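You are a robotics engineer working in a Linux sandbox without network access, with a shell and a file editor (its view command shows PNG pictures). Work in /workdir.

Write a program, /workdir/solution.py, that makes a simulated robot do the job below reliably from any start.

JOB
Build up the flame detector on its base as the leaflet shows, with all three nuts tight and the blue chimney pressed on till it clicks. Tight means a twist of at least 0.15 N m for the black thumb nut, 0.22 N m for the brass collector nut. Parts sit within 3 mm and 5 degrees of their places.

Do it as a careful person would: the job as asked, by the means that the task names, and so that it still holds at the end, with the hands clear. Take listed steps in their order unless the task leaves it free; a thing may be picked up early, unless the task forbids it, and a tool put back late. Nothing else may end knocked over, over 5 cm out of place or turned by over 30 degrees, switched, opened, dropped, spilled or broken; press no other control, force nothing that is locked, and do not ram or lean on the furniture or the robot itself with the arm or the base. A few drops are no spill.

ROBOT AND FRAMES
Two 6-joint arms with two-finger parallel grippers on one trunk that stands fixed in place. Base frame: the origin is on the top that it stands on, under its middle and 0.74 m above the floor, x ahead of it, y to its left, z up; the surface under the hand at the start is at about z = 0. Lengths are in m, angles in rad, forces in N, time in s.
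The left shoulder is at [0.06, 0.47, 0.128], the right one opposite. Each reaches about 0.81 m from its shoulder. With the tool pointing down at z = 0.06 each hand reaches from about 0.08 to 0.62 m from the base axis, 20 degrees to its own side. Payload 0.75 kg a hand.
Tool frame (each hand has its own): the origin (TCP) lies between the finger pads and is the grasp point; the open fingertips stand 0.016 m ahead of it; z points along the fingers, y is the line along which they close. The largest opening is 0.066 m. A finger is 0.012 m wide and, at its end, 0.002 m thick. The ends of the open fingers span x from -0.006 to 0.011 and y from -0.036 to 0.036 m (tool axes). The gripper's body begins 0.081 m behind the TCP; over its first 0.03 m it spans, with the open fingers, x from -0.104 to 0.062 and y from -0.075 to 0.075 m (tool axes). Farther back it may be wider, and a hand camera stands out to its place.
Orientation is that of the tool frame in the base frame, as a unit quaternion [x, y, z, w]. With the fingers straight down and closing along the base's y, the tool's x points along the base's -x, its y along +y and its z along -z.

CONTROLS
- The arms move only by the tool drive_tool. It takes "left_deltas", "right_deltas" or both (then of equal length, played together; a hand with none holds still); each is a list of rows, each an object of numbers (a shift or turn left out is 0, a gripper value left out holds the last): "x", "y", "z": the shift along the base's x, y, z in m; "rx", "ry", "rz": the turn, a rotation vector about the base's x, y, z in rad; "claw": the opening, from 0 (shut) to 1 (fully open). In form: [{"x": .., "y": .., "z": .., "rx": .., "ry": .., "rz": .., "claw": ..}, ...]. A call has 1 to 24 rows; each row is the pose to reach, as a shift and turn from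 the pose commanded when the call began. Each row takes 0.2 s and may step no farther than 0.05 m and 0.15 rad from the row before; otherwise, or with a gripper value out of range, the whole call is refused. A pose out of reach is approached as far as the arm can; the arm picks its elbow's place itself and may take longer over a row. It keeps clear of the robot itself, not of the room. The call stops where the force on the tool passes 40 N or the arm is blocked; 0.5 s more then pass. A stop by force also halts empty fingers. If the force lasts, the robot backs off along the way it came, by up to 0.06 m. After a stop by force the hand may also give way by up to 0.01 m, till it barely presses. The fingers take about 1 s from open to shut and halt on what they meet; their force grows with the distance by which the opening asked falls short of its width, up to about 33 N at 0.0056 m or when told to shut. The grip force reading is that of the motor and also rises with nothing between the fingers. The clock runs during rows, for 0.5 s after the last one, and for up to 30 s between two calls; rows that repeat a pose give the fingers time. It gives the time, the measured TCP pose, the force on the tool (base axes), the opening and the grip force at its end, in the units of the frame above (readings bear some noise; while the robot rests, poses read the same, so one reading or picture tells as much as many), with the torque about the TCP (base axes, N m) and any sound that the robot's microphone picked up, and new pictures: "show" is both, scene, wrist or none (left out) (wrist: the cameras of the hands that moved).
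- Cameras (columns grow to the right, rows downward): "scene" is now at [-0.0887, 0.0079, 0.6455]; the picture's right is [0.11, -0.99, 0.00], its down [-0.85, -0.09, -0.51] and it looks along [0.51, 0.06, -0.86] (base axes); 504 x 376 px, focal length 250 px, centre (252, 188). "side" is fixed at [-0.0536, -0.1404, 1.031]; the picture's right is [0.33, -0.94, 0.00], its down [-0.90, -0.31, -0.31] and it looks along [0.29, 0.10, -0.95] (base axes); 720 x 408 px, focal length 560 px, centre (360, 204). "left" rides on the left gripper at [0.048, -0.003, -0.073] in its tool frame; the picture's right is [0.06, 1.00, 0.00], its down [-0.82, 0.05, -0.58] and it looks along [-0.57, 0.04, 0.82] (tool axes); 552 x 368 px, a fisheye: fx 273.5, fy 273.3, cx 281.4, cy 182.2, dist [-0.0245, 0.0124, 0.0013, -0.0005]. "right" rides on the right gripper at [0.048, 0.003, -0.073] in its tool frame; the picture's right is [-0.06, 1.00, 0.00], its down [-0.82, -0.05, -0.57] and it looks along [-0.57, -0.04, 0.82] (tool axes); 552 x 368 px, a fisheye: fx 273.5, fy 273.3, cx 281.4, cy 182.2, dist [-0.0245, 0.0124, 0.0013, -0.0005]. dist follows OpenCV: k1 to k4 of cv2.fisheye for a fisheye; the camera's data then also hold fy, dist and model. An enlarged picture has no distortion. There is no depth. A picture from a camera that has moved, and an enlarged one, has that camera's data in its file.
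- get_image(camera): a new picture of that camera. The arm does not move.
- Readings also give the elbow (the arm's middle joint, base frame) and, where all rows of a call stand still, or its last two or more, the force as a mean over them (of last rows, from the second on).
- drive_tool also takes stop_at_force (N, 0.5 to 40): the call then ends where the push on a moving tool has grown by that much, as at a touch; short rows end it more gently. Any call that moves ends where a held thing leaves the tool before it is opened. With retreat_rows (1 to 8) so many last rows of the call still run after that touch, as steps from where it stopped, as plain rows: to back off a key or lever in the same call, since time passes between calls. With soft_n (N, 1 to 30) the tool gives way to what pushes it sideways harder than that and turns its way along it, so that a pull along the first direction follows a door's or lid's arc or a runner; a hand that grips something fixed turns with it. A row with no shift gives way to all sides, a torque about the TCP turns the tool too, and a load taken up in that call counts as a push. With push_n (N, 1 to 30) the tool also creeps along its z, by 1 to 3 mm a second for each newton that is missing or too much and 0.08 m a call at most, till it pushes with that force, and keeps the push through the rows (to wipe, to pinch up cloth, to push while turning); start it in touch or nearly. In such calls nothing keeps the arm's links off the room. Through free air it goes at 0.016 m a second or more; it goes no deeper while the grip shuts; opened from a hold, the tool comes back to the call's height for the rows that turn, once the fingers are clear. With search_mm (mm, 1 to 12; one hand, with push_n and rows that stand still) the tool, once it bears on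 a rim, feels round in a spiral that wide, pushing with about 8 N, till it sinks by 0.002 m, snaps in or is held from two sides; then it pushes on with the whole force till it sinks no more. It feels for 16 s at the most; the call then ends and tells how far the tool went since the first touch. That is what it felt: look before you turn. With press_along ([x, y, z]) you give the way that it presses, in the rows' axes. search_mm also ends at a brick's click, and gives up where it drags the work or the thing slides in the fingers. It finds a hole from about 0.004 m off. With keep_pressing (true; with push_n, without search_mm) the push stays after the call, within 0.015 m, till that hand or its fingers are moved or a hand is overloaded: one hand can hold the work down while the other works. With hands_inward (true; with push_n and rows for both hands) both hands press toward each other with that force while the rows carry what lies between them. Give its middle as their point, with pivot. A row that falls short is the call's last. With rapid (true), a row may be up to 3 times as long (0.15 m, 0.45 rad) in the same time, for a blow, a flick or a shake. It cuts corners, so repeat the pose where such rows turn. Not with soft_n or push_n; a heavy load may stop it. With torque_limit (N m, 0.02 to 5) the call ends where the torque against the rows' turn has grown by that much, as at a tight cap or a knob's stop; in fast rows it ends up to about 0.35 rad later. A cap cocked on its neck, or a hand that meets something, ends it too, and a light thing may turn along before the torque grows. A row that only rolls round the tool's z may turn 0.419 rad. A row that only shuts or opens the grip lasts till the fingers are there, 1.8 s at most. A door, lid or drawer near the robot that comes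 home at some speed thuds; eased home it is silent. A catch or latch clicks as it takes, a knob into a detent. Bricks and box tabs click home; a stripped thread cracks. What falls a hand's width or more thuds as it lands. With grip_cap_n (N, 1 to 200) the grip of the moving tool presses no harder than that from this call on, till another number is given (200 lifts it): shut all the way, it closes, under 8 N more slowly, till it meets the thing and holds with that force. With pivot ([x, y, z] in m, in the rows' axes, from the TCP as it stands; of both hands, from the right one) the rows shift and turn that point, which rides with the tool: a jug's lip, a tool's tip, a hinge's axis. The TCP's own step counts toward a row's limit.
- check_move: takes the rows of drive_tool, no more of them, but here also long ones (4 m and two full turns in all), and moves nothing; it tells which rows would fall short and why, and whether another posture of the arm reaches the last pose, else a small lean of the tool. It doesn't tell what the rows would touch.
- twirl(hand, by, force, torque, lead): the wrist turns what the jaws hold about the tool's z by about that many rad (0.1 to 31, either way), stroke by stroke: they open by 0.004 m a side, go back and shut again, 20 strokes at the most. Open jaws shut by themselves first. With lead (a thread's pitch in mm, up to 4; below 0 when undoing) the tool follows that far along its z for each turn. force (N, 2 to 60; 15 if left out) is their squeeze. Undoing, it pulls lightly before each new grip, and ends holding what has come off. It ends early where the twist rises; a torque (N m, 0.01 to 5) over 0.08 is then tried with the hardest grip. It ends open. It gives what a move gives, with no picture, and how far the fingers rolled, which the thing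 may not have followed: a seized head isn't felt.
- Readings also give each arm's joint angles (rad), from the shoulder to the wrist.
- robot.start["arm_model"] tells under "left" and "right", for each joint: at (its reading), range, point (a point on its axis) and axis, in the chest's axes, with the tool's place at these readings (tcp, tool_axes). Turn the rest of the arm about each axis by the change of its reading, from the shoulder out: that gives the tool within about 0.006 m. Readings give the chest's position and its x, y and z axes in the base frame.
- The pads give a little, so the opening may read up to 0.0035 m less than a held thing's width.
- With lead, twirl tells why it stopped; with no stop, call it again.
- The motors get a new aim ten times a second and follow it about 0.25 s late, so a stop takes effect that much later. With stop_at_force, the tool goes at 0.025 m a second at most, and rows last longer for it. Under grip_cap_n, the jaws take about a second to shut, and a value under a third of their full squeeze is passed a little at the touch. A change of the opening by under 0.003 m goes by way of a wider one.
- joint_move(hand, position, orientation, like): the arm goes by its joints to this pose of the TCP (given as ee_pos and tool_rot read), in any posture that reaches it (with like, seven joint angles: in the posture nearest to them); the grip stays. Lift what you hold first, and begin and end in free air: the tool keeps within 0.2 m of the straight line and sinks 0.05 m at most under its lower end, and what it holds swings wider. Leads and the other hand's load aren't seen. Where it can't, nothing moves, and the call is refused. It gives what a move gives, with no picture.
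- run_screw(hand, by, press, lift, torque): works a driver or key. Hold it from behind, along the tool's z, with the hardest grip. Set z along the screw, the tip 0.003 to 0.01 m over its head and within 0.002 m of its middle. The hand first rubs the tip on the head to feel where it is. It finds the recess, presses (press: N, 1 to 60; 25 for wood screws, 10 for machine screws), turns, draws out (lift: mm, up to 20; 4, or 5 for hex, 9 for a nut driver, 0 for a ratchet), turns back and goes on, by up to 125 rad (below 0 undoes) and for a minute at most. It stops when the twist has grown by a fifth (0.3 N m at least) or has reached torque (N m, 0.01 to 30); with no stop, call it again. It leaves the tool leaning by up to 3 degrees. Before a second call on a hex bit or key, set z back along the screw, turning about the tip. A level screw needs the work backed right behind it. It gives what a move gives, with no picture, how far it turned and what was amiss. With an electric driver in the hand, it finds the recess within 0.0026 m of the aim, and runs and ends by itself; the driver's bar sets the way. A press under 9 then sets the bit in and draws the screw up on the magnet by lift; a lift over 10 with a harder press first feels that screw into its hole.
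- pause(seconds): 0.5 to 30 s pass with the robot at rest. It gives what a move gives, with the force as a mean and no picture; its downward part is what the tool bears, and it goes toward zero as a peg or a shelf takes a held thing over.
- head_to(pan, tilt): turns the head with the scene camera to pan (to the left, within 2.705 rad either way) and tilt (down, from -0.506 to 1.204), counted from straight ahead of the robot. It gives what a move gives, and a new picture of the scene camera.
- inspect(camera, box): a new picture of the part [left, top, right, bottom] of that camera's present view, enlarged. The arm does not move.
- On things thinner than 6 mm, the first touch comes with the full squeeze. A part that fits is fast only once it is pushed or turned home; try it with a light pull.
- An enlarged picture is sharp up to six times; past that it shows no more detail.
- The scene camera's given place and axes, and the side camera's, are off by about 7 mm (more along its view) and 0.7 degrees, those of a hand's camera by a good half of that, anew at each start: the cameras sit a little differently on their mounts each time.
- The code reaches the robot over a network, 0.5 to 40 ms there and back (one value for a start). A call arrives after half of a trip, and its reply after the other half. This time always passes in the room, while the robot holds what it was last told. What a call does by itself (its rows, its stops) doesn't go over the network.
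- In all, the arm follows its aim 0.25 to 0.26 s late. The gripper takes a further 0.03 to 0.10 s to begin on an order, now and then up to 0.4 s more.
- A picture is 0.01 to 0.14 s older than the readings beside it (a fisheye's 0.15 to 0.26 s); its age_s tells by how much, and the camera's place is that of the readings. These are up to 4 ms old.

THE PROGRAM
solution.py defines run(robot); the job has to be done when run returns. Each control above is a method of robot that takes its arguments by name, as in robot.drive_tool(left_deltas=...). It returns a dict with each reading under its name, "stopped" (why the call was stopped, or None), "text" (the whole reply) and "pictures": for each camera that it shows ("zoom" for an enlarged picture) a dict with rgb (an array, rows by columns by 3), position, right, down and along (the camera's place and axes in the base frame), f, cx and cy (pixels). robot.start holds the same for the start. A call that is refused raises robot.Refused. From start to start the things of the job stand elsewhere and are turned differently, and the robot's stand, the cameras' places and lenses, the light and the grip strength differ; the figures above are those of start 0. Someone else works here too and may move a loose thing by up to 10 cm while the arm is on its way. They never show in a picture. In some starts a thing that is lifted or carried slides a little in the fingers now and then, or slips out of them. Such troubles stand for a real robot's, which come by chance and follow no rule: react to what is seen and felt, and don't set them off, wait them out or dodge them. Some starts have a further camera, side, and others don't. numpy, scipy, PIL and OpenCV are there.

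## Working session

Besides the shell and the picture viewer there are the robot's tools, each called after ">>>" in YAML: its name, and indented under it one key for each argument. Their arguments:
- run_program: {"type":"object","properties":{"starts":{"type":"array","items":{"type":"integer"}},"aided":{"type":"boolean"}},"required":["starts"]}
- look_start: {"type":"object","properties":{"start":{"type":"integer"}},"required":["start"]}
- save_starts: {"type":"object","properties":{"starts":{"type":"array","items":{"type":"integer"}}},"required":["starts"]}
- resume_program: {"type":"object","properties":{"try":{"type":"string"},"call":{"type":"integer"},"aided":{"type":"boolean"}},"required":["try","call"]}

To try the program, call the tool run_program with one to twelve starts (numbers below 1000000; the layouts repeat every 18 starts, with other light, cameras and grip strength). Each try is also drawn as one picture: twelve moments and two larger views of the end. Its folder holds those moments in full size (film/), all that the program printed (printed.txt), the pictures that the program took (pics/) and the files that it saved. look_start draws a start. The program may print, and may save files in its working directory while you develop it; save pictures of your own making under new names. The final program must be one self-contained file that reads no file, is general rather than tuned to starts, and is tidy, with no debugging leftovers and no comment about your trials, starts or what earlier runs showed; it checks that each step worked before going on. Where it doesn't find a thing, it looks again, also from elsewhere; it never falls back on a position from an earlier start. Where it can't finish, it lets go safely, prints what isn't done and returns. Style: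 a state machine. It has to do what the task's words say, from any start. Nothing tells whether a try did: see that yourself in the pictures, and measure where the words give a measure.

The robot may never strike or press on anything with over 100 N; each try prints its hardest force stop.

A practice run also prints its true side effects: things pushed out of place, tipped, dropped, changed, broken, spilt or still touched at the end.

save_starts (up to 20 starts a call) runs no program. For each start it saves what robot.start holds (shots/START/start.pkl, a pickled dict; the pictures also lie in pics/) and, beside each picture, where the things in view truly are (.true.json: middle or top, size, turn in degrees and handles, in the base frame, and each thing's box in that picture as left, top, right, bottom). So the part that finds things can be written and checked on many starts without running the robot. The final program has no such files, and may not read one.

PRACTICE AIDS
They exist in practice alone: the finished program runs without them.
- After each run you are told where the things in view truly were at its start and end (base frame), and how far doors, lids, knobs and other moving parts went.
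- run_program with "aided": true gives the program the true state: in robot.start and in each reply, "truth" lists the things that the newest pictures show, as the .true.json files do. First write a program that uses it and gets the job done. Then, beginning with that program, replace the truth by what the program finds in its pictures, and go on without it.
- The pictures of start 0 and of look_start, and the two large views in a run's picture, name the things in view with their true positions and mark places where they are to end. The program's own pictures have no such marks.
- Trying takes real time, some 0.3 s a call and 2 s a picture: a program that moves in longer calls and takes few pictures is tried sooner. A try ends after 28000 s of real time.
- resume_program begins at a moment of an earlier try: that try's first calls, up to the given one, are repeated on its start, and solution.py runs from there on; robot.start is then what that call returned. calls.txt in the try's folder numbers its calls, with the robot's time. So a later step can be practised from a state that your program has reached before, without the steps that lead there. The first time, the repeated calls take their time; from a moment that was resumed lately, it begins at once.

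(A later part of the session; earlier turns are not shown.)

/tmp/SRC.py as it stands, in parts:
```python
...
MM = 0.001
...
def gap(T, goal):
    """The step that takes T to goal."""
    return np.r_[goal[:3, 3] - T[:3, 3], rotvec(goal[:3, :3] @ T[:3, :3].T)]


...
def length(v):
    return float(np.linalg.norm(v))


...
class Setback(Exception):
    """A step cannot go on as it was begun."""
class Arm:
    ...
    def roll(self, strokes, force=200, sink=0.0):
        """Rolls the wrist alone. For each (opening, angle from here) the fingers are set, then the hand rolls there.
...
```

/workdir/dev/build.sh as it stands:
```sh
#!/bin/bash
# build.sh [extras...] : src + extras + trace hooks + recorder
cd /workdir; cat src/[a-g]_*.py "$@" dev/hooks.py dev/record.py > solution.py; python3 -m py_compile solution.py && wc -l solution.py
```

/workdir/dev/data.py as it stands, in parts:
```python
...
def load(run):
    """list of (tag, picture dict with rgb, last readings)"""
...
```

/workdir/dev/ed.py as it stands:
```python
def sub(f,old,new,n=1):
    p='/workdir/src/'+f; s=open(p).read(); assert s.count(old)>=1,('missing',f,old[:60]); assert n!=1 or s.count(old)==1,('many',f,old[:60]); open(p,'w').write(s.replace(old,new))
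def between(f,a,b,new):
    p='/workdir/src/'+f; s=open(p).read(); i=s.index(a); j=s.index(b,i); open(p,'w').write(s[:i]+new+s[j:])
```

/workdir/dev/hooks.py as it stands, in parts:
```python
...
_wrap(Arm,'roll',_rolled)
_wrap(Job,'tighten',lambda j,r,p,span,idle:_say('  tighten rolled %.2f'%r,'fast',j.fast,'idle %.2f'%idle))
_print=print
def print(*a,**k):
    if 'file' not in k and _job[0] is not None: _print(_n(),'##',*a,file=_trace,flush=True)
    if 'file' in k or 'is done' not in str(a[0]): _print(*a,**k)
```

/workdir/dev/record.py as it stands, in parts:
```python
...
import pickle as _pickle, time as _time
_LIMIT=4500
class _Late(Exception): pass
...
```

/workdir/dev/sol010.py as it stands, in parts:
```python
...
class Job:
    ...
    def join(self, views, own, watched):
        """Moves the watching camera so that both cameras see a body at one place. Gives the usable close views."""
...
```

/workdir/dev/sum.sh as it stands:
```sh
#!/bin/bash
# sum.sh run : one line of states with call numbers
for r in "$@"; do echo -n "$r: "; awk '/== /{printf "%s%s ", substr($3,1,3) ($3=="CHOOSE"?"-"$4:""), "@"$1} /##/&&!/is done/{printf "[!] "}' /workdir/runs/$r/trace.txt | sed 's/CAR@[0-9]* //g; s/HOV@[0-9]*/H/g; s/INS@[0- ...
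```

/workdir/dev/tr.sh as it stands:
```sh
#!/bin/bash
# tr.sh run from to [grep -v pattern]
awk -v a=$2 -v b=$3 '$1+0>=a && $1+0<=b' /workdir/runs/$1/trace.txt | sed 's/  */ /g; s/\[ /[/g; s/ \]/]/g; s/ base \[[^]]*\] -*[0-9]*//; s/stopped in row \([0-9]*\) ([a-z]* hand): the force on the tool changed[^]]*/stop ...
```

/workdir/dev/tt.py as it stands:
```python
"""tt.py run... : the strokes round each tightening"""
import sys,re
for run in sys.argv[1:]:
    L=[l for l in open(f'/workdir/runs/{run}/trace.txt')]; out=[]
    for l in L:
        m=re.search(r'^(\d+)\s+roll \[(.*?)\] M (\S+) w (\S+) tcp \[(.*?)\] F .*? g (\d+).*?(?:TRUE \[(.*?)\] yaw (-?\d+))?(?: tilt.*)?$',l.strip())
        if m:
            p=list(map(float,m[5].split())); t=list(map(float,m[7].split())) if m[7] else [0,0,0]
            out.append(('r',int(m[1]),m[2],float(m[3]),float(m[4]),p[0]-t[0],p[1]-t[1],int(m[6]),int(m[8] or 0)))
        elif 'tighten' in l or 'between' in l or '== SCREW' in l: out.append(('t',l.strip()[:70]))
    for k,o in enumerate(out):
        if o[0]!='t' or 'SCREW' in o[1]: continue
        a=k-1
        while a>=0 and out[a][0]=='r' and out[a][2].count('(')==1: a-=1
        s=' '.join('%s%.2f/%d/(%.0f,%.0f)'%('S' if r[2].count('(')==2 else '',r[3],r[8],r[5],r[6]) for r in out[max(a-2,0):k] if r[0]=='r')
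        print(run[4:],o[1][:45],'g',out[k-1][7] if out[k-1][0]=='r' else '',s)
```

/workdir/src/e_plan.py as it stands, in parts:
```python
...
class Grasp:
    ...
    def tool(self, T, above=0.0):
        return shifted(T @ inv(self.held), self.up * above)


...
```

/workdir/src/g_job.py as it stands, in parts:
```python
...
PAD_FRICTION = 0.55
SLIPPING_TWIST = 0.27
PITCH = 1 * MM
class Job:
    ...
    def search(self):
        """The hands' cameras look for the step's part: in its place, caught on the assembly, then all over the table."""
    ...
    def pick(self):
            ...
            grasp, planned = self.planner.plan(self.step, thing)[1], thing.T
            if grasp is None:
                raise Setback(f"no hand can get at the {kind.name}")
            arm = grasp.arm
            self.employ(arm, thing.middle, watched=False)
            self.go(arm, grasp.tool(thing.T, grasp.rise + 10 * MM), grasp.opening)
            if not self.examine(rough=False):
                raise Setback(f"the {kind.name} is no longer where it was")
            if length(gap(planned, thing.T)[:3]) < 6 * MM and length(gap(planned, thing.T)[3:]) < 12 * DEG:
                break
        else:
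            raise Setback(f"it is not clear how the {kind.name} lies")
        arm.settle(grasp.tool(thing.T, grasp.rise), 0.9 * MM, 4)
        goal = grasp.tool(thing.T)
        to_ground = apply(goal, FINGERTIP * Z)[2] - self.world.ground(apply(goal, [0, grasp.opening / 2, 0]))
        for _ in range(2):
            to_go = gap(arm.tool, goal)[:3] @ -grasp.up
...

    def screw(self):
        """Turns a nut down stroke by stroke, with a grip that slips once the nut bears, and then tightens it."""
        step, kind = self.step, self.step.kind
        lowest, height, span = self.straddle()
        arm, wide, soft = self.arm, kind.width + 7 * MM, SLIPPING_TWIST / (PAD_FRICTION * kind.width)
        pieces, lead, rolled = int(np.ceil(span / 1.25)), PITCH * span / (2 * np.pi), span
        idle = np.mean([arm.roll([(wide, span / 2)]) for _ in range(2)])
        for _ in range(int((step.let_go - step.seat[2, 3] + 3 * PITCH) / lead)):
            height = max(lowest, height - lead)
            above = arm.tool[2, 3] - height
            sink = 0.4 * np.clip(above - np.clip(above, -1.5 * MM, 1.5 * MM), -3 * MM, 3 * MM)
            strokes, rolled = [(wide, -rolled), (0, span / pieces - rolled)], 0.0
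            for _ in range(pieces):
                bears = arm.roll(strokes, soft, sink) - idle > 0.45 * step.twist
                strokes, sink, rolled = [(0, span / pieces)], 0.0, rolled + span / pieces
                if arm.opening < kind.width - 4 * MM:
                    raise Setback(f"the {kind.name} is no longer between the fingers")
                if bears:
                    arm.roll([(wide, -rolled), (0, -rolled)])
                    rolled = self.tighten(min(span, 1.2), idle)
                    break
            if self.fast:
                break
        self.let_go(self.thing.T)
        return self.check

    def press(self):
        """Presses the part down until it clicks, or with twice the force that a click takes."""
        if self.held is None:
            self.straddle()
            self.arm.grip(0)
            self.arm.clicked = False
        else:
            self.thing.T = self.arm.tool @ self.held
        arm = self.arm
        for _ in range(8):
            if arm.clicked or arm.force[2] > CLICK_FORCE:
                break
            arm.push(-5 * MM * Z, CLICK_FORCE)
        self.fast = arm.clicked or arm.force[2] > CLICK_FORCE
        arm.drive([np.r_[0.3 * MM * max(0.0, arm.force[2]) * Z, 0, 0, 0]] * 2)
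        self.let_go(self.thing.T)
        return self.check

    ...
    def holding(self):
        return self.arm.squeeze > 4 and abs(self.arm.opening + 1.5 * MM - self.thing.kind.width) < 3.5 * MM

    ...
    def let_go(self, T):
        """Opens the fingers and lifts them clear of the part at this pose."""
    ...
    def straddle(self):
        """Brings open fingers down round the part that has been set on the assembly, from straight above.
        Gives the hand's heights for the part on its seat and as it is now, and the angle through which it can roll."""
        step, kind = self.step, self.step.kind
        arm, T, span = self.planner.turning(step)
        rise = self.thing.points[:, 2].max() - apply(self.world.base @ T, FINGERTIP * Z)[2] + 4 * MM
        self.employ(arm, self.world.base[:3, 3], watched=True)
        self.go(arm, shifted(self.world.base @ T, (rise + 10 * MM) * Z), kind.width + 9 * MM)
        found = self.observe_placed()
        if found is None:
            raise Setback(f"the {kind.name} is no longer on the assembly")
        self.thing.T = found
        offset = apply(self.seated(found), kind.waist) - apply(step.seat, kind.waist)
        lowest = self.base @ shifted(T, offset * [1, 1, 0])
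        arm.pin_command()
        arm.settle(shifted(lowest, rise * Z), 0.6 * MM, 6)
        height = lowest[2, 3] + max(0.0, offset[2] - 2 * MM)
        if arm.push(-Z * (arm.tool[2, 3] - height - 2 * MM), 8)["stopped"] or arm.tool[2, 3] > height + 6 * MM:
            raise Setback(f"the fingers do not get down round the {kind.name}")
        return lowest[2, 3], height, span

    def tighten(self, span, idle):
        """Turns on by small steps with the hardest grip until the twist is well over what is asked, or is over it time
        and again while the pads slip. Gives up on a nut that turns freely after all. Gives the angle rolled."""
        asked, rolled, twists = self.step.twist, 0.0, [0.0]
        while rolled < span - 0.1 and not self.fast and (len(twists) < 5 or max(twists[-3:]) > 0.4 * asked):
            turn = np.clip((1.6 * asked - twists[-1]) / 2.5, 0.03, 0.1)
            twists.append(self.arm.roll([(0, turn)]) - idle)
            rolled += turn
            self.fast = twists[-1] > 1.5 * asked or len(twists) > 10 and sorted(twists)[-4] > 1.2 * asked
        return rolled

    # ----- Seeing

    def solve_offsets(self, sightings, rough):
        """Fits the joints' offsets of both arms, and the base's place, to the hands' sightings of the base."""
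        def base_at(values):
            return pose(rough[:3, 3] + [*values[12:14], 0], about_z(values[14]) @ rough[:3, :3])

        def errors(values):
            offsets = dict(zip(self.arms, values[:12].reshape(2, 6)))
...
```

```bash
cd /workdir && dev/tr.sh 013_start13 255 310 'settle|rise' | cut -c1-170; dev/tr.sh 013_start4 229 252 'settle|rise' | cut -c1-170
```

```text
255 placed [0.49, 0.63, (0.54, 0.57)] p [8 -48.6 47.7] tilt 0.7 yaw 0.0 TRUE [8.7 -48.7 48] yaw 238 tilt 0
255 ## Step 4 is done: the black thumb nut is in its place.
255 == CHOOSE 4 right t 587.7
255 plan 10.4 right lean 110 tool [0.02, 0.31, -0.95] open 37 cpu 26.4
257 exam black thumb nut True 0.49 mid [305.8 -53.6 12.5] tilt 90 moved [1.8 4.8 1.4] err [1.8 9.4 1.5] tilt 90
257 == PICK 4 right t 621.9
257 plan 10.4 left lean 75 tool [-0.01, -0.26, -0.97] open 37 cpu 34.7
262 exam black thumb nut True 0.58 mid [300.4 -57.7 11.9] tilt 90 moved [-5.5 -4.1 -0.6] err [-3.6 5.3 0.9] tilt 90
262 plan 10.4 right lean 110 tool [0.01, 0.34, -0.94] open 37 cpu 29.4
267 exam black thumb nut True 0.59 mid [305.7 -52.3 12.2] tilt 91 moved [5.3 5.4 0.3] err [1.7 10.7 1.2] tilt 90
267 plan 10.4 left lean 90 tool [-0.0, -0.01, -1.0] open 37 cpu 32.0
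272 exam black thumb nut True 0.54 mid [301.7 -59.5 12.6] tilt 90 moved [-4 -7.1 0.4] err [-2.3 3.5 1.6] tilt 90
272 ## Step 5: it is not clear how the black thumb nut lies.
272 == RECOVER 4 left t 750.5
274 == SURVEY 4 left t 754.2
283 parts nut [2 1 1] 21/20 chim [2 3 0] 2/0 insu [-1 -1 0] 3/0 insu [4 -3 0] 4/0 nut [0 5 0] 92/90 tube [1 -4 -1] 1/0
283 == CHOOSE 4 left t 763.0
283 plan 10.4 right lean 110 tool [0.02, 0.31, -0.95] open 37 cpu 26.2
286 exam black thumb nut True 0.52 mid [305.5 -53.7 12.7] tilt 89 moved [1.4 4.7 1.6] err [1.5 9.3 1.7] tilt 90
286 == PICK 4 right t 799.1
286 plan 10.3 left lean 75 tool [-0.01, -0.24, -0.97] open 37 cpu 35.6
291 exam black thumb nut True 0.60 mid [300.6 -57.5 11.3] tilt 90 moved [-5 -3.8 -1.5] err [-3.4 5.5 0.3] tilt 90
291 plan 10.3 left lean 75 tool [-0.01, -0.26, -0.97] open 37 cpu 33.8
293 exam black thumb nut True 0.61 mid [300.3 -57.5 11.9] tilt 90 moved [-0.2 -0.1 0.7] err [-3.7 5.5 0.9] tilt 90
295 push [0 0 -20.2] went [-0.5 0.6 -20.9] F [-1.1 0.8 1.8] w 36.8 TRUE [54.2 -119.2 0] yaw 90 tilt 90
297 == CARRY 4 left t 884.7
298 in hand 0.58 held [-0.2 0 10.3] axis [55.3 -0.3] change [0.1 0.1 -1] [-0.1 0.2 -0.3] w 20.6
298 == HOVER 4 left t 884.7
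298 == SET_DOWN 4 left t 884.7
300 push [0 0 -42.7] went [-1.8 -1.5 -36.8] F [0.6 -2.5 0.2] w 20.6 ['stop23] TRUE [-75.8 -92.7 0] yaw 119 tilt 91
303 == CHOOSE 4 left t 908.1
303 plan 6.7 left lean 60 tool [0.26, -0.46, -0.85] open 37 cpu 1.4
305 exam black thumb nut True 0.60 mid [172.9 -26.1 11.7] tilt 90 moved [1.8 -0.6 -1.2] err [-2.1 6.9 0.7] tilt 90
305 == PICK 4 left t 913.1
305 plan 6.5 left lean 60 tool [0.25, -0.44, -0.86] open 37 cpu 1.0
307 exam black thumb nut True 0.60 mid [169.4 -25.7 12.1] tilt 90 moved [-3.5 0.4 0.3] err [-5.6 7.3 1.1] tilt 90
310 push [0 0 -22.1] went [-1 0.3 -20.7] F [0 -0.8 1.6] w 36.6 TRUE [-75.8 -93.7 0] yaw 121 tilt 90
229 placed [0.54, 0.66, (0.59, 0.64)] p [8.1 -48.3 48] tilt 0.3 yaw 0.1 TRUE [8 -48 48] yaw -24 tilt 0
229 ## Step 4 is done: the black thumb nut is in its place.
229 == CHOOSE 4 left t 546.7
229 plan 16.8 right lean 60 tool [0.21, 0.58, -0.79] open 31 cpu 0.3
232 exam black thumb nut True 0.79 mid [355 -321.7 11.7] tilt 90 moved [-4.4 -2.7 0.7] err [6 -1.7 0.7] tilt 90
232 == PICK 4 right t 560.0
232 plan 10.9 right lean 75 tool [0.13, 0.33, -0.93] open 31 cpu 33.6
235 exam black thumb nut True 0.47 mid [355.1 -321.6 12.2] tilt 90 moved [0.1 0.1 0.5] err [6.1 -1.6 1.2] tilt 90
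237 push [4.4 1.9 -18] went [2.7 3 -19.2] F [-0.1 -0.7 2.2] w 31.0 TRUE [94 -380 0] yaw -67 tilt 90
239 == CARRY 4 right t 606.2
240 in hand 0.51 held [-1.2 -0.1 10.7] axis [-55.4 0.1] change [-0.6 -0.1 -0.1] [0 -0.2 -0.1] w 20.8
240 == HOVER 4 right t 606.2
240 == SET_DOWN 4 right t 606.2
244 push [0 0 -22] went [-1.5 -0.5 -17.6] F [1.4 0.8 1.6] w 20.8 ['stop20] TRUE [-89 59 -2] yaw 43 tilt 28
247 == CHOOSE 4 right t 632.4
247 plan 0.7 left lean 12 tool [-0.19, -0.2, -0.96] open 37 cpu 0.5
251 exam black thumb nut True 0.62 mid [166.5 113.7 7.5] tilt 1 moved [-7.9 -6.7 -2.2] err [5.5 -1.3 0.5] tilt 0
251 == PICK 4 left t 643.6
251 plan 0.2 left lean 0 tool [-0.0, 0.01, -1.0] open 37 cpu 0.8
```

```bash
cd /workdir && python3 - <<'E'
import pickle,numpy as np
L=pickle.load(open('runs/013_start13/log.pkl','rb'))
for i in range(297,304):
    n,kw,r=L[i]
    if n=='drive_tool':
        k=[k for k in kw if 'deltas' in k][0]; s=k.split('_')[0]
        print(i,s,len(kw[k]),{a:round(b,3) for a,b in kw[k][-1].items()},r[s+'_ee_pos'],np.round(r[s+'_joint angles'],2),r['stopped'],[l for l in r['text'].split('\n') if l.strip() and not l.startswith(('left_','right_','chest','head','t:','truth','stops'))][:3])
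E
```

```text
297 left 6 {'x': 0.001, 'y': -0.002, 'z': 0.041, 'rx': -0.024, 'ry': -0.014, 'rz': -0.0} [0.3055, -0.0526, 0.0497] [ 1.05  0.71  0.    1.12  0.27  1.09 -0.61] None ["left joints allow a turn about the tool's z of: [2.443, -3.665]"]
299 left 18 {'x': -0.134, 'y': 0.035, 'z': -0.012, 'rx': 0.09, 'ry': 0.016, 'rz': 0.561} [0.1734, -0.0205, 0.0609] [ 1.36  0.42  0.    1.57 -0.04  0.88  0.38] None ["left joints allow a turn about the tool's z of: [3.316, -2.618]"]
300 left 23 {'x': -0.0, 'y': -0.0, 'z': -0.043, 'rx': 0.0, 'ry': 0.0, 'rz': 0.0} [0.1735, -0.0219, 0.024] [ 1.36  0.48  0.    1.61 -0.05  0.78  0.39] stopped in row 23 (left hand): the force on the tool changed by as much as was asked; the commanded pose now lies on the row's line, as far along as the tool got ["left joints allow a turn about the tool's z of: [3.316, -2.618]", "stopped in row 23 (left hand): the force on the tool changed by as much as was asked; the commanded pose now lies on the row's line, as far along as the tool got"]
301 left 2 {'x': 0.0, 'y': 0.0, 'z': 0.0, 'rx': 0.0, 'ry': 0.0, 'rz': 0.0, 'claw': 0.448} [0.1728, -0.0213, 0.0239] [ 1.36  0.48  0.    1.61 -0.04  0.78  0.38] None ["left joints allow a turn about the tool's z of: [3.316, -2.618]"]
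302 left 7 {'x': -0.0, 'y': -0.002, 'z': 0.051, 'rx': -0.027, 'ry': -0.006, 'rz': 0.0} [0.1736, -0.0201, 0.0626] [ 1.36  0.42  0.    1.57 -0.04  0.88  0.39] None ["left joints allow a turn about the tool's z of: [3.316, -2.618]"]
303 left 9 {'x': -0.0, 'y': -0.0, 'z': 0.01, 'rx': -0.001, 'ry': 0.001, 'rz': -0.003, 'claw': 1.0} [0.1715, -0.0271, 0.0922] [ 1.36  0.38  0.    1.54 -0.04  0.92  0.38] None ["left joints allow a turn about the tool's z of: [3.316, -2.618]"]
```

```bash
cd /workdir && python3 - <<'E'
exec(open('dev/ed.py').read())
between('g_job.py','    def screw(self):','    def press(self):','''    def screw(self):
        """Turns a nut down stroke by stroke with a gentle grip, and tightens it once it bears: the twist then rises,
        or the fingers begin to roll off the nut."""
        step, kind = self.step, self.step.kind
        lowest, height, span = self.straddle()
        arm, wide, soft = self.arm, kind.width + 7 * MM, SLIPPING_TWIST / (PAD_FRICTION * kind.width)
        pieces, lead, rolled = int(np.ceil(span / 1.25)), PITCH * span / (2 * np.pi), span
        idle = np.mean([arm.roll([(wide, span / 2)]) for _ in range(2)])
        for _ in range(int((step.let_go - step.seat[2, 3] + 3 * PITCH) / lead)):
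            height = max(lowest[2], height - lead)
            above = arm.tool[2, 3] - height
            sink = 0.4 * np.clip(above - np.clip(above, -1.5 * MM, 1.5 * MM), -3 * MM, 3 * MM)
            strokes, rolled = [(wide, -rolled), (0, span / pieces - rolled)], 0.0
            for _ in range(pieces):
                twist = arm.roll(strokes, soft, sink) - idle
                strokes, sink, rolled = [(0, span / pieces)], 0.0, rolled + span / pieces
                if twist > 0.5 * step.twist or self.off_centre(lowest) > 5 * MM or not self.holding():
                    arm.roll([(wide, -rolled), (0, -rolled)])
                    rolled = self.tighten(min(span, 1.2), idle, lowest)
                    break
            if self.fast:
                break
        self.let_go(self.thing.T)
        return self.check

''')
between('g_job.py','    def tighten(self, span, idle):','    # ----- Seeing','''    def off_centre(self, place):
        return length((self.arm.tool[:3, 3] - place)[:2])

    def tighten(self, span, idle, place):
        """Turns on by small steps with the hardest grip until the twist is well over what is asked, or is over it time
        and again while the pads slip. Gives up on a nut that turns freely after all. Gives the angle rolled."""
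        asked, rolled, twists = self.step.twist, 0.0, [0.0]
        if not self.holding():
            raise Setback(f"the {self.thing.kind.name} is no longer between the fingers")
        while rolled < span - 0.1 and not self.fast and self.off_centre(place) < 6 * MM \\
                and (len(twists) < 5 or max(twists[-3:]) > 0.4 * asked):
            turn = np.clip((1.6 * asked - twists[-1]) / 2.5, 0.03, 0.1)
            twists.append(self.arm.roll([(0, turn)]) - idle)
            rolled += turn
            self.fast = twists[-1] > 1.5 * asked or len(twists) > 10 and sorted(twists)[-4] > 1.2 * asked
        return rolled

''')
sub('g_job.py','''        Gives the hand's heights for the part on its seat and as it is now, and the angle through which it can roll."""''',
'''        Gives the hand's place for the part on its seat, its height for the part as it is now, and the angle through
        which it can roll."""''')
sub('g_job.py','        return lowest[2, 3], height, span','        return lowest[:3, 3], height, span')
sub('g_job.py',"if length(gap(planned, thing.T)[:3]) < 6 * MM and","if length(gap(planned, thing.T)[:3]) < 11 * MM and")
E
sed -i 's/lambda j,r,p,span,idle:_say/lambda j,r,p,span,idle,place:_say/' dev/hooks.py
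cat > /tmp/t.py <<'E'
import re,sys,numpy as np,pickle,glob
# normal off-centre & opening in running strokes
for run in sorted(glob.glob('/workdir/runs/013_*')):
    seg=[];out=[];c=None
    for l in open(run+'/trace.txt'):
        m=re.search(r'placed .* p \[(.*?)\]',l)
        if m: c=np.array(list(map(float,m[1].split())))
        m=re.search(r'roll \[(.*?)\] M (\S+) w (\S+) tcp \[(.*?)\]',l)
        if m and '(0,' in m[1]:
            p=np.array(list(map(float,m[4].split()))); seg.append((np.hypot(*(p-c)[:2]),float(m[3]),float(m[2])))
        if '== CHECK' in l and seg:
            s=np.array(seg); out.append('%.1f/%.1f w%.1f-%.1f M%.2f±%.2f'%(np.median(s[:,0]),np.percentile(s[:,0],90),np.percentile(s[:,1],5),s[:,1].max(),np.median(s[:len(s)//2+1,2]),s[:len(s)//2+1,2].std())); seg=[]
    print(run[-7:],' | '.join(out[:4]))
E
python3 /tmp/t.py
```

```text
_start0 1.6/2.1 w20.3-21.2 M0.04±0.01 | 1.3/1.8 w20.4-21.4 M0.04±0.02 | 0.3/0.8 w36.2-37.2 M0.05±0.02
_start1 2.5/3.1 w20.4-21.2 M0.03±0.02 | 2.0/2.6 w20.1-21.2 M0.04±0.02 | 1.5/2.4 w36.2-37.6 M0.06±0.01
start12 1.9/4.4 w20.1-21.1 M0.04±0.01 | 1.5/2.8 w20.1-21.4 M0.04±0.02 | 0.6/1.3 w36.2-37.8 M0.07±0.01
start13 1.4/2.4 w20.5-21.2 M0.04±0.02 | 3.1/3.8 w20.4-21.4 M0.04±0.03 | 2.6/3.5 w36.3-37.6 M0.05±0.02
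_start3 2.4/3.4 w20.0-21.1 M0.04±0.01 | 1.1/2.0 w20.1-20.8 M0.13±0.06 | 2.2/3.1 w19.9-21.1 M0.04±0.02 | 2.2/2.6 w19.6-20.6 M0.15±0.07
_start4 1.4/1.8 w20.4-21.2 M0.04±0.02 | 1.3/2.0 w20.3-21.5 M0.04±0.02 | 0.5/0.9 w36.4-37.7 M0.04±0.02
_start6 1.7/2.3 w20.2-21.1 M0.03±0.02 | 2.0/3.0 w19.5-21.0 M0.05±0.02 | 10.3/10.3 w16.4-16.4 M0.02±0.00 | 11.5/11.5 w14.7-14.7 M0.06±0.00
_start7 1.8/2.2 w20.4-21.3 M0.04±0.02 | 2.2/2.6 w20.3-21.2 M0.05±0.02 | 9.4/10.9 w15.3-18.2 M0.01±0.01 | 11.5/11.5 w15.2-15.2 M0.01±0.00
```

```bash
cd /workdir && sed -i 's/^_LIMIT=4500/_LIMIT=6000/' dev/record.py; bash dev/build.sh
```

```text
2257 solution.py
```

>>> run_program:
  starts: [20,23,24,25,26,27,28,29,32,33,34,35]
  aided: true

```text
start 20: the program ran to its end; ended at 1742 s after 550 calls; force stops 0; side effects: none; picture: runs/014_start20/film.png
truly, at the start (base frame, m): flame jet middle [0.336, 0.107, 0.02], turned -70.0 degrees; red gasket middle [0.221, 0.35, 0.019], turned -82.0 degrees; detector housing middle [0.353, 0.443, 0.03], turned 103.0 degrees; white insulator middle [0.07, -0.218, 0.006], turned 37.0 degrees; collector tube middle [0.129, -0.039, 0.033], turned 30.0 degrees; white insulator middle [0.141, -0.337, 0.006], turned 73.0 degrees; black thumb nut middle [0.388, 0.004, 0.007], turned 172.0 degrees; black thumb nut middle [0.169, -0.055, 0.007], turned 176.0 degrees; brass collector nut middle [0.135, -0.183, 0.017], turned -74.0 degrees; blue chimney middle [0.352, -0.202, 0.014], turned 96.0 degrees; detector base middle [0.255, 0.06, 0.03], turned -90.0 degrees; detector leaflet middle [0.546, -0.159, 0.133], turned -83.0 degrees; collector board middle [0.26, -0.19, 0.016], turned -90.0 degrees; housing board middle [0.262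, 0.318, 0.013], turned -82.0 degrees; teal t-shirt middle [0.558, 0.241, 0.054]; white laundry tub middle [0.56, 0.23, 0.038], turned -90.0 degrees
truly, at the end (base frame, m): flame jet middle [0.255, 0.061, 0.052], turned -90.0 degrees; red gasket middle [0.255, 0.061, 0.045], turned -90.0 degrees; detector housing middle [0.253, 0.062, 0.072], turned -90.0 degrees; white insulator middle [0.255, 0.062, 0.1], turned -86.0 degrees; collector tube middle [0.255, 0.062, 0.1], turned 44.0 degrees; white insulator middle [0.255, 0.062, 0.114], turned -48.0 degrees; black thumb nut middle [0.263, 0.109, 0.059], turned 86.0 degrees; black thumb nut middle [0.263, 0.013, 0.059], turned 151.0 degrees; brass collector nut middle [0.255, 0.062, 0.107], turned -139.0 degrees; blue chimney middle [0.255, 0.062, 0.138], turned 172.0 degrees; housing board middle [0.262, 0.318, 0.013], turned -82.0 degrees; collector board middle [0.259, -0.19, 0.016], turned -90.0 degrees; teal t-shirt middle [0.558, 0.241, 0.054]; white laundry tub middle [0.56, 0.23, 0.038], turned -90.0 degrees; detector base middle [0.255, 0.061, 0.03], turned -90.0 degrees; detector leaflet middle [0.546, -0.159, 0.133], turned -83.0 degrees
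The flame detector is built up.
calls 551 wall 4219 cpu 243

start 23: the program ran to its end; ended at 1772 s after 558 calls; force stops 0; side effects: none; picture: runs/014_start23/film.png
truly, at the start (base frame, m): flame jet middle [0.169, 0.314, 0.02], turned -72.0 degrees; red gasket middle [0.223, 0.244, 0.019], turned -89.0 degrees; detector housing middle [0.137, 0.095, 0.031], turned -127.0 degrees; white insulator middle [0.369, -0.04, 0.006], turned 173.0 degrees; collector tube middle [0.359, 0.048, 0.033], turned -71.0 degrees; white insulator middle [0.147, -0.153, 0.006], turned 16.0 degrees; black thumb nut middle [0.136, -0.312, 0.007], turned -157.0 degrees; black thumb nut middle [0.376, -0.083, 0.007], turned -111.0 degrees; brass collector nut middle [0.265, -0.2, 0.027], turned 4.0 degrees; blue chimney middle [0.257, -0.261, 0.024], turned -180.0 degrees; housing board middle [0.26, 0.207, 0.013], turned -89.0 degrees; detector base middle [0.255, -0.04, 0.03], turned -90.0 degrees; teal t-shirt middle [0.558, 0.141, 0.054]; detector leaflet middle [0.532, -0.248, 0.133], turned -88.0 degrees; collector board middle [0.26, -0.29, 0.016], turned -90.0 degrees; white laundry tub middle [0.56, 0.13, 0.038], turned -90.0 degrees
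truly, at the end (base frame, m): flame jet middle [0.253, -0.041, 0.052], turned -88.0 degrees; red gasket middle [0.254, -0.041, 0.045], turned -90.0 degrees; detector housing middle [0.252, -0.04, 0.072], turned -90.0 degrees; white insulator middle [0.254, -0.041, 0.114], turned 171.0 degrees; collector tube middle [0.254, -0.04, 0.1], turned -106.0 degrees; white insulator middle [0.254, -0.04, 0.1], turned 50.0 degrees; black thumb nut middle [0.261, -0.089, 0.059], turned -103.0 degrees; black thumb nut middle [0.262, 0.007, 0.059], turned -78.0 degrees; brass collector nut middle [0.254, -0.04, 0.107], turned 16.0 degrees; blue chimney middle [0.254, -0.04, 0.138], turned -166.0 degrees; collector board middle [0.26, -0.29, 0.016], turned -90.0 degrees; housing board middle [0.26, 0.207, 0.013], turned -89.0 degrees; detector leaflet middle [0.532, -0.248, 0.133], turned -88.0 degrees
The flame detector is built up.
calls 559 wall 4377 cpu 258

start 24: the simulator could not run this start; take another

start 25: the program ran to its end; ended at 2389 s after 748 calls; force stops 0; side effects: none; picture: runs/014_start25/film.png
truly, at the start (base frame, m): flame jet middle [0.145, 0.227, 0.02], turned 10.0 degrees; red gasket middle [0.234, 0.357, 0.019], turned -97.0 degrees; detector housing middle [0.338, 0.227, 0.036], turned 158.0 degrees; white insulator middle [0.386, -0.127, 0.006], turned -172.0 degrees; collector tube middle [0.163, -0.133, 0.012], turned -68.0 degrees; white insulator middle [0.348, -0.241, 0.011], turned 80.0 degrees; black thumb nut middle [0.367, -0.199, 0.007], turned -179.0 degrees; black thumb nut middle [0.306, -0.081, 0.017], turned 155.0 degrees; brass collector nut middle [0.182, -0.278, 0.027], turned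 -101.0 degrees; blue chimney middle [0.349, 0.03, 0.014], turned 64.0 degrees; detector base middle [0.255, 0.06, 0.03], turned -90.0 degrees; collector board middle [0.26, -0.19, 0.016], turned -90.0 degrees; detector leaflet middle [0.555, -0.16, 0.133], turned -101.0 degrees; housing board middle [0.265, 0.315, 0.013], turned -97.0 degrees; teal t-shirt middle [0.558, 0.241, 0.054]; white laundry tub middle [0.56, 0.23, 0.038], turned -90.0 degrees
truly, at the end (base frame, m): flame jet middle [0.255, 0.059, 0.052], turned 29.0 degrees; red gasket middle [0.255, 0.06, 0.045], turned -91.0 degrees; detector housing middle [0.253, 0.06, 0.072], turned -91.0 degrees; white insulator middle [0.255, 0.06, 0.1], turned 22.0 degrees; collector tube middle [0.163, -0.133, 0.012], turned -68.0 degrees; white insulator middle [0.348, -0.241, 0.011], turned 80.0 degrees; black thumb nut middle [0.261, 0.011, 0.059], turned -127.0 degrees; black thumb nut middle [0.263, 0.107, 0.059], turned 163.0 degrees; brass collector nut middle [0.182, -0.278, 0.027], turned -101.0 degrees; blue chimney middle [0.349, 0.03, 0.014], turned 64.0 degrees; housing board middle [0.265, 0.315, 0.013], turned -97.0 degrees; collector board middle [0.26, -0.19, 0.016], turned -90.0 degrees; teal t-shirt middle [0.558, 0.241, 0.054]; white laundry tub middle [0.56, 0.23, 0.038], turned -90.0 degrees; detector base middle [0.254, 0.059, 0.03], turned -91.0 degrees; detector leaflet middle [0.555, -0.16, 0.133], turned -101.0 degrees
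Step 5: the black thumb nut is no longer where it was.
Step 5: the black thumb nut is no longer where it was.
Step 5: the hand's camera does not find the assembly.
Step 7: the collector tube is no longer where it was.
Step 7: the collector tube is no longer where it was.
Step 7: no hand can get at the collector tube.
The collector tube is not in its place.
Step 7: the fingers missed the collector tube.
Step 7: the fingers met something on their way to the collector tube.
The collector tube is not in its place.
Step 7: the collector tube is no longer where it was.
The collector tube is not in its place.
Step 7: the collector tube is no longer where it was.
The collector tube is not where it was seen.
Step 7: the collector tube is no longer where it was.
Step 7: the collector tube is no longer where it was.
The collector tube is not in its place.
Step 7: the collector tube is no longer where it was.
Not done: collector tube, white insulator, brass collector nut, blue chimney
calls 749 wall 5261 cpu 472

start 26: the program did not end by itself; ended at 164 s after 47 calls; force stops 0; side effects: fid jet is still touched; picture: runs/014_start26/film.png
truly, at the start (base frame, m): flame jet middle [0.155, 0.271, 0.02], turned 76.0 degrees; red gasket middle [0.224, 0.348, 0.019], turned -90.0 degrees; detector housing middle [0.149, 0.158, 0.026], turned 90.0 degrees; white insulator middle [0.058, -0.164, 0.006], turned 101.0 degrees; collector tube middle [0.184, -0.38, 0.033], turned -36.0 degrees; white insulator middle [0.136, -0.255, 0.006], turned -126.0 degrees; black thumb nut middle [0.392, 0.017, 0.007], turned 14.0 degrees; black thumb nut middle [0.209, -0.069, 0.007], turned 170.0 degrees; brass collector nut middle [0.375, -0.084, 0.019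], turned 96.0 degrees; blue chimney middle [0.198, -0.322, 0.014], turned -13.0 degrees; detector base middle [0.255, 0.06, 0.03], turned -90.0 degrees; housing board middle [0.26, 0.31, 0.013], turned -90.0 degrees; collector board middle [0.26, -0.19, 0.016], turned -90.0 degrees; detector leaflet middle [0.532, -0.131, 0.133], turned -86.0 degrees; teal t-shirt middle [0.558, 0.241, 0.054]; white laundry tub middle [0.56, 0.23, 0.038], turned -90.0 degrees
truly, at the end (base frame, m): flame jet middle [0.256, 0.061, 0.076], turned 115.0 degrees; red gasket middle [0.224, 0.348, 0.019], turned -90.0 degrees; detector housing middle [0.149, 0.158, 0.026], turned 90.0 degrees; white insulator middle [0.058, -0.164, 0.006], turned 101.0 degrees; collector tube middle [0.184, -0.38, 0.033], turned -36.0 degrees; white insulator middle [0.136, -0.255, 0.006], turned -126.0 degrees; black thumb nut middle [0.392, 0.017, 0.007], turned 14.0 degrees; black thumb nut middle [0.209, -0.069, 0.007], turned 170.0 degrees; brass collector nut middle [0.375, -0.084, 0.019], turned 96.0 degrees; blue chimney middle [0.198, -0.322, 0.014], turned -13.0 degrees; detector base middle [0.255, 0.06, 0.03], turned -90.0 degrees; collector board middle [0.26, -0.19, 0.016], turned -90.0 degrees; housing board middle [0.26, 0.31, 0.013], turned -90.0 degrees; detector leaflet middle [0.532, -0.131, 0.133], turned -86.0 degrees; white laundry tub middle [0.56, 0.23, 0.038], turned -90.0 degrees; teal t-shirt middle [0.558, 0.241, 0.054]

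start 27: the program ran to its end; ended at 2812 s after 865 calls; force stops 0; side effects: none; picture: runs/014_start27/film.png
truly, at the start (base frame, m): flame jet middle [0.193, 0.207, 0.03], turned 47.0 degrees; red gasket middle [0.174, 0.298, 0.019], turned -90.0 degrees; detector housing middle [0.287, 0.331, 0.036], turned 103.0 degrees; white insulator middle [0.298, -0.257, 0.011], turned 161.0 degrees; collector tube middle [0.313, 0.004, 0.033], turned 103.0 degrees; white insulator middle [0.034, -0.227, 0.006], turned 157.0 degrees; black thumb nut middle [0.312, 0.104, 0.007], turned 170.0 degrees; black thumb nut middle [0.081, -0.051, 0.007], turned 105.0 degrees; brass collector nut middle [0.288, -0.309, 0.027], turned -168.0 degrees; blue chimney middle [0.328, -0.092, 0.014], turned 145.0 degrees; detector base middle [0.205, 0.01, 0.03], turned -90.0 degrees; detector leaflet middle [0.512, -0.18, 0.133], turned -90.0 degrees; housing board middle [0.21, 0.26, 0.013], turned -90.0 degrees; teal t-shirt middle [0.508, 0.191, 0.054]; white laundry tub middle [0.51, 0.18, 0.038], turned -90.0 degrees; collector board middle [0.21, -0.24, 0.016], turned -90.0 degrees
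truly, at the end (base frame, m): flame jet middle [0.205, 0.011, 0.052], turned 15.0 degrees; red gasket middle [0.205, 0.01, 0.045], turned -90.0 degrees; detector housing middle [0.204, 0.011, 0.072], turned -90.0 degrees; white insulator middle [0.206, 0.011, 0.1], turned 0.0 degrees; collector tube middle [0.207, 0.011, 0.1], turned 72.0 degrees; white insulator middle [-0.046, -0.167, 0.006], turned 158.0 degrees; black thumb nut middle [0.213, 0.059, 0.059], turned 164.0 degrees; black thumb nut middle [0.213, -0.037, 0.059], turned 69.0 degrees; brass collector nut middle [0.288, -0.309, 0.027], turned -168.0 degrees; blue chimney middle [0.328, -0.092, 0.014], turned 145.0 degrees; housing board middle [0.21, 0.26, 0.013], turned -90.0 degrees; collector board middle [0.21, -0.24, 0.016], turned -90.0 degrees; detector leaflet middle [0.512, -0.18, 0.133], turned -90.0 degrees; teal t-shirt middle [0.508, 0.191, 0.054]; white laundry tub middle [0.51, 0.18, 0.038], turned -90.0 degrees
Step 4: the fingers met something on their way to the black thumb nut.
The white insulator is not where it was seen.
Step 8: the white insulator is no longer where it was.
Step 8: the white insulator is no longer where it was.
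Step 8: the white insulator is no longer where it was.
Step 8: the white insulator is no longer where it was.
Step 8: the white insulator is no longer where it was.
Step 8: the white insulator is no longer where it was.
The white insulator is not in its place.
Step 8: the white insulator is no longer where it was.
Step 8: the white insulator is no longer where it was.
Step 8: the white insulator is no longer where it was.
Step 8: the white insulator is no longer where it was.
Step 8: the white insulator is no longer where it was.
Step 8: the white insulator is no longer where it was.
Step 8: the white insulator is no longer where it was.
Step 8: the white insulator is no longer where it was.
Not done: white insulator, brass collector nut, blue chimney
calls 866 wall 5631 cpu 533

start 28: the program ran to its end; ended at 2028 s after 656 calls; force stops 0; side effects: none; picture: runs/014_start28/film.png
truly, at the start (base frame, m): flame jet middle [0.379, -0.069, 0.02], turned -61.0 degrees; red gasket middle [0.231, 0.24, 0.019], turned -89.0 degrees; detector housing middle [0.343, 0.254, 0.036], turned -76.0 degrees; white insulator middle [0.188, -0.396, 0.016], turned -17.0 degrees; collector tube middle [0.237, -0.247, 0.043], turned 99.0 degrees; white insulator middle [0.363, -0.425, 0.006], turned -129.0 degrees; black thumb nut middle [0.323, -0.24, 0.017], turned 1.0 degrees; black thumb nut middle [0.151, 0.035, 0.007], turned -27.0 degrees; brass collector nut middle [0.38, 0.022, 0.017], turned 151.0 degrees; blue chimney middle [0.163, -0.205, 0.014], turned 79.0 degrees; housing board middle [0.267, 0.202, 0.013], turned -89.0 degrees; detector leaflet middle [0.528, -0.254, 0.133], turned -93.0 degrees; detector base middle [0.255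, -0.04, 0.03], turned -90.0 degrees; collector board middle [0.26, -0.29, 0.016], turned -90.0 degrees; teal t-shirt middle [0.558, 0.141, 0.054]; white laundry tub middle [0.56, 0.13, 0.038], turned -90.0 degrees
truly, at the end (base frame, m): flame jet middle [0.253, -0.04, 0.052], turned -85.0 degrees; red gasket middle [0.254, -0.041, 0.045], turned -91.0 degrees; detector housing middle [0.252, -0.041, 0.072], turned -91.0 degrees; white insulator middle [0.254, -0.041, 0.114], turned -8.0 degrees; collector tube middle [0.253, -0.041, 0.1], turned 92.0 degrees; white insulator middle [0.254, -0.041, 0.1], turned -164.0 degrees; black thumb nut middle [0.261, -0.089, 0.059], turned -85.0 degrees; black thumb nut middle [0.262, 0.007, 0.059], turned -66.0 degrees; brass collector nut middle [0.254, -0.041, 0.107], turned 156.0 degrees; blue chimney middle [0.254, -0.041, 0.138], turned 137.0 degrees; collector board middle [0.26, -0.29, 0.016], turned -90.0 degrees; housing board middle [0.267, 0.202, 0.013], turned -89.0 degrees; detector leaflet middle [0.528, -0.254, 0.133], turned -93.0 degrees
Step 7: the part slipped out of the fingers.
The collector tube is not in its place.
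Step 9: the brass collector nut is no longer where it was.
The flame detector is built up.
calls 657 wall 5027 cpu 305

start 29: the program ran to its end; ended at 1828 s after 581 calls; force stops 0; side effects: none; picture: runs/014_start29/film.png
truly, at the start (base frame, m): flame jet middle [0.37, -0.036, 0.02], turned 54.0 degrees; red gasket middle [0.236, 0.353, 0.019], turned -93.0 degrees; detector housing middle [0.123, 0.329, 0.026], turned -92.0 degrees; white insulator middle [0.308, -0.2, 0.016], turned 97.0 degrees; collector tube middle [0.332, 0.066, 0.033], turned -129.0 degrees; white insulator middle [0.114, -0.316, 0.006], turned -164.0 degrees; black thumb nut middle [0.267, -0.348, 0.007], turned 117.0 degrees; black thumb nut middle [0.138, -0.098, 0.007], turned -28.0 degrees; brass collector nut middle [0.226, -0.061, 0.017], turned 44.0 degrees; blue chimney middle [0.265, -0.26, 0.024], turned 18.0 degrees; detector base middle [0.255, 0.06, 0.03], turned -90.0 degrees; collector board middle [0.26, -0.19, 0.016], turned -90.0 degrees; detector leaflet middle [0.522, -0.163, 0.133], turned -100.0 degrees; housing board middle [0.27, 0.313, 0.013], turned -93.0 degrees; teal t-shirt middle [0.558, 0.241, 0.054]; white laundry tub middle [0.56, 0.23, 0.038], turned -90.0 degrees
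truly, at the end (base frame, m): flame jet middle [0.254, 0.061, 0.052], turned 98.0 degrees; red gasket middle [0.254, 0.061, 0.045], turned -90.0 degrees; detector housing middle [0.252, 0.06, 0.072], turned -90.0 degrees; white insulator middle [0.255, 0.061, 0.1], turned -128.0 degrees; collector tube middle [0.255, 0.06, 0.1], turned -128.0 degrees; white insulator middle [0.254, 0.061, 0.114], turned 75.0 degrees; black thumb nut middle [0.263, 0.013, 0.059], turned 169.0 degrees; black thumb nut middle [0.263, 0.109, 0.059], turned 157.0 degrees; brass collector nut middle [0.255, 0.06, 0.107], turned 76.0 degrees; blue chimney middle [0.255, 0.06, 0.138], turned 47.0 degrees; housing board middle [0.27, 0.313, 0.013], turned -93.0 degrees; collector board middle [0.26, -0.19, 0.016], turned -90.0 degrees; teal t-shirt middle [0.558, 0.241, 0.054]; detector leaflet middle [0.522, -0.163, 0.133], turned -100.0 degrees; white laundry tub middle [0.56, 0.23, 0.038], turned -90.0 degrees; detector base middle [0.255, 0.061, 0.03], turned -90.0 degrees
The flame detector is built up.
calls 582 wall 4606 cpu 283

start 32: the program ran to its end; ended at 1552 s after 410 calls; force stops 0; side effects: none; picture: runs/014_start32/film.png
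truly, at the start (base frame, m): flame jet middle [0.176, 0.256, 0.02], turned -46.0 degrees; red gasket middle [0.224, 0.348, 0.019], turned -90.0 degrees; detector housing middle [0.334, 0.217, 0.036], turned 175.0 degrees; white insulator middle [0.366, -0.078, 0.006], turned 118.0 degrees; collector tube middle [0.087, -0.151, 0.033], turned 117.0 degrees; white insulator middle [0.149, -0.059, 0.006], turned -162.0 degrees; black thumb nut middle [0.366, 0.122, 0.007], turned 91.0 degrees; black thumb nut middle [0.185, 0.135, 0.007], turned 96.0 degrees; brass collector nut middle [0.147, -0.223, 0.017], turned 156.0 degrees; blue chimney middle [0.229, -0.043, 0.011], turned -4.0 degrees; collector board middle [0.26, -0.19, 0.016], turned -90.0 degrees; detector leaflet middle [0.539, -0.176, 0.133], turned -80.0 degrees; detector base middle [0.255, 0.06, 0.03], turned -90.0 degrees; housing board middle [0.26, 0.31, 0.013], turned -90.0 degrees; teal t-shirt middle [0.558, 0.241, 0.054]; white laundry tub middle [0.56, 0.23, 0.038], turned -90.0 degrees
truly, at the end (base frame, m): flame jet middle [0.176, 0.256, 0.02], turned -46.0 degrees; red gasket middle [0.224, 0.348, 0.019], turned -90.0 degrees; detector housing middle [0.334, 0.217, 0.036], turned 175.0 degrees; white insulator middle [0.366, -0.078, 0.006], turned 118.0 degrees; collector tube middle [0.087, -0.151, 0.033], turned 117.0 degrees; white insulator middle [0.149, -0.059, 0.006], turned -162.0 degrees; black thumb nut middle [0.366, 0.122, 0.007], turned 91.0 degrees; black thumb nut middle [0.185, 0.135, 0.007], turned 96.0 degrees; brass collector nut middle [0.147, -0.223, 0.017], turned 156.0 degrees; blue chimney middle [0.229, -0.043, 0.011], turned -4.0 degrees; housing board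 middle [0.26, 0.31, 0.013], turned -90.0 degrees; collector board middle [0.26, -0.19, 0.016], turned -90.0 degrees; teal t-shirt middle [0.558, 0.241, 0.054]; detector leaflet middle [0.539, -0.176, 0.133], turned -80.0 degrees; white laundry tub middle [0.56, 0.23, 0.038], turned -90.0 degrees; detector base middle [0.255, 0.06, 0.03], turned -90.0 degrees
Step 1: the flame jet is no longer where it was.
Step 1: no hand can get at the flame jet.
Step 1: no hand can get at the flame jet.
Step 1: the flame jet is no longer where it was.
Step 1: no hand can get at the flame jet.
Step 1: no hand can get at the flame jet.
Step 1: no hand can get at the flame jet.
The flame jet is not where it was seen.
Step 1: no hand can get at the flame jet.
Step 1: the flame jet is no longer where it was.
Step 1: no hand can get at the flame jet.
Step 1: the flame jet is no longer where it was.
The flame jet is not in its place.
Step 1: no hand can get at the flame jet.
The flame jet is not in its place.
Not done: flame jet, red gasket, detector housing, black thumb nut, black thumb nut, white insulator, collector tube, white insulator, brass collector nut, blue chimney
calls 411 wall 3171 cpu 525

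start 33: the program did not end by itself; ended at 104 s after 36 calls; force stops 0; side effects: none; picture: runs/014_start33/film.png
truly, at the start (base frame, m): flame jet middle [0.165, -0.104, 0.02], turned -15.0 degrees; red gasket middle [0.219, 0.244, 0.019], turned -91.0 degrees; detector housing middle [0.326, 0.163, 0.036], turned -61.0 degrees; white insulator middle [0.201, -0.155, 0.006], turned 120.0 degrees; collector tube middle [0.134, -0.031, 0.033], turned -129.0 degrees; white insulator middle [0.303, -0.267, 0.016], turned 158.0 degrees; black thumb nut middle [0.274, -0.216, 0.017], turned -111.0 degrees; black thumb nut middle [0.337, -0.026, 0.007], turned -26.0 degrees; brass collector nut middle [0.148, -0.323, 0.018], turned 97.0 degrees; blue chimney middle [0.233, -0.347, 0.024], turned -101.0 degrees; detector leaflet middle [0.543, -0.264, 0.133], turned -105.0 degrees; collector board middle [0.26, -0.29, 0.016], turned -90.0 degrees; detector base middle [0.255, -0.04, 0.03], turned -90.0 degrees; housing board middle [0.254, 0.206, 0.013], turned -91.0 degrees; teal t-shirt middle [0.558, 0.141, 0.054]; white laundry tub middle [0.56, 0.13, 0.038], turned -90.0 degrees
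truly, at the end (base frame, m): flame jet middle [0.165, -0.104, 0.02], turned -15.0 degrees; red gasket middle [0.219, 0.244, 0.019], turned -91.0 degrees; detector housing middle [0.326, 0.163, 0.036], turned -61.0 degrees; white insulator middle [0.201, -0.155, 0.006], turned 120.0 degrees; collector tube middle [0.134, -0.031, 0.033], turned -129.0 degrees; white insulator middle [0.303, -0.267, 0.016], turned 158.0 degrees; black thumb nut middle [0.274, -0.216, 0.017], turned -111.0 degrees; black thumb nut middle [0.337, -0.026, 0.007], turned -26.0 degrees; brass collector nut middle [0.148, -0.323, 0.018], turned 97.0 degrees; blue chimney middle [0.233, -0.347, 0.024], turned -101.0 degrees; detector base middle [0.255, -0.04, 0.03], turned -90.0 degrees; housing board middle [0.254, 0.206, 0.013], turned -91.0 degrees; collector board middle [0.26, -0.29, 0.016], turned -90.0 degrees; detector leaflet middle [0.543, -0.264, 0.133], turned -105.0 degrees; teal t-shirt middle [0.558, 0.141, 0.054]; white laundry tub middle [0.56, 0.13, 0.038], turned -90.0 degrees

start 34: the program ran to its end; ended at 2425 s after 819 calls; force stops 0; side effects: none; picture: runs/014_start34/film.png
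truly, at the start (base frame, m): flame jet middle [0.216, 0.437, 0.02], turned 151.0 degrees; red gasket middle [0.224, 0.348, 0.019], turned -90.0 degrees; detector housing middle [0.144, 0.223, 0.032], turned -14.0 degrees; white insulator middle [0.135, -0.364, 0.006], turned -52.0 degrees; collector tube middle [0.135, 0.151, 0.033], turned -58.0 degrees; white insulator middle [0.305, -0.281, 0.016], turned 136.0 degrees; black thumb nut middle [0.313, -0.176, 0.017], turned -70.0 degrees; black thumb nut middle [0.364, -0.293, 0.007], turned 122.0 degrees; brass collector nut middle [0.141, -0.039, 0.017], turned 61.0 degrees; blue chimney middle [0.156, -0.233, 0.014], turned -70.0 degrees; housing board middle [0.26, 0.31, 0.013], turned -90.0 degrees; collector board middle [0.26, -0.19, 0.016], turned -90.0 degrees; detector leaflet middle [0.527, -0.132, 0.133], turned -82.0 degrees; teal t-shirt middle [0.558, 0.241, 0.054]
truly, at the end (base frame, m): flame jet middle [0.254, 0.06, 0.052], turned 74.0 degrees; red gasket middle [0.255, 0.061, 0.045], turned -90.0 degrees; detector housing middle [0.253, 0.061, 0.072], turned -90.0 degrees; white insulator middle [0.254, 0.061, 0.114], turned -175.0 degrees; collector tube middle [0.255, 0.061, 0.1], turned -57.0 degrees; white insulator middle [0.255, 0.061, 0.1], turned 60.0 degrees; black thumb nut middle [0.263, 0.108, 0.059], turned 79.0 degrees; black thumb nut middle [0.262, 0.012, 0.059], turned 161.0 degrees; brass collector nut middle [0.255, 0.061, 0.107], turned 152.0 degrees; blue chimney middle [0.255, 0.061, 0.138], turned -26.0 degrees; housing board middle [0.26, 0.31, 0.013], turned -90.0 degrees; collector board middle [0.26, -0.19, 0.016], turned -90.0 degrees; teal t-shirt middle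 [0.558, 0.241, 0.054]; white laundry tub middle [0.56, 0.23, 0.038], turned -90.0 degrees; detector base middle [0.254, 0.06, 0.03], turned -90.0 degrees; detector leaflet middle [0.527, -0.132, 0.133], turned -82.0 degrees
Step 8: the fingers met something on their way to the white insulator.
Step 8: the fingers met something on their way to the white insulator.
Step 8: the fingers met something on their way to the white insulator.
Step 8: the fingers met something on their way to the white insulator.
Step 8: the fingers met something on their way to the white insulator.
Step 8: the fingers met something on their way to the white insulator.
Step 8: the fingers met something on their way to the white insulator.
Step 8: the fingers met something on their way to the white insulator.
Step 8: the fingers met something on their way to the white insulator.
Step 8: the fingers met something on their way to the white insulator.
Step 8: the fingers met something on their way to the white insulator.
The flame detector is built up.
calls 820 wall 5617 cpu 387

start 35: the simulator could not run this start; take another
```

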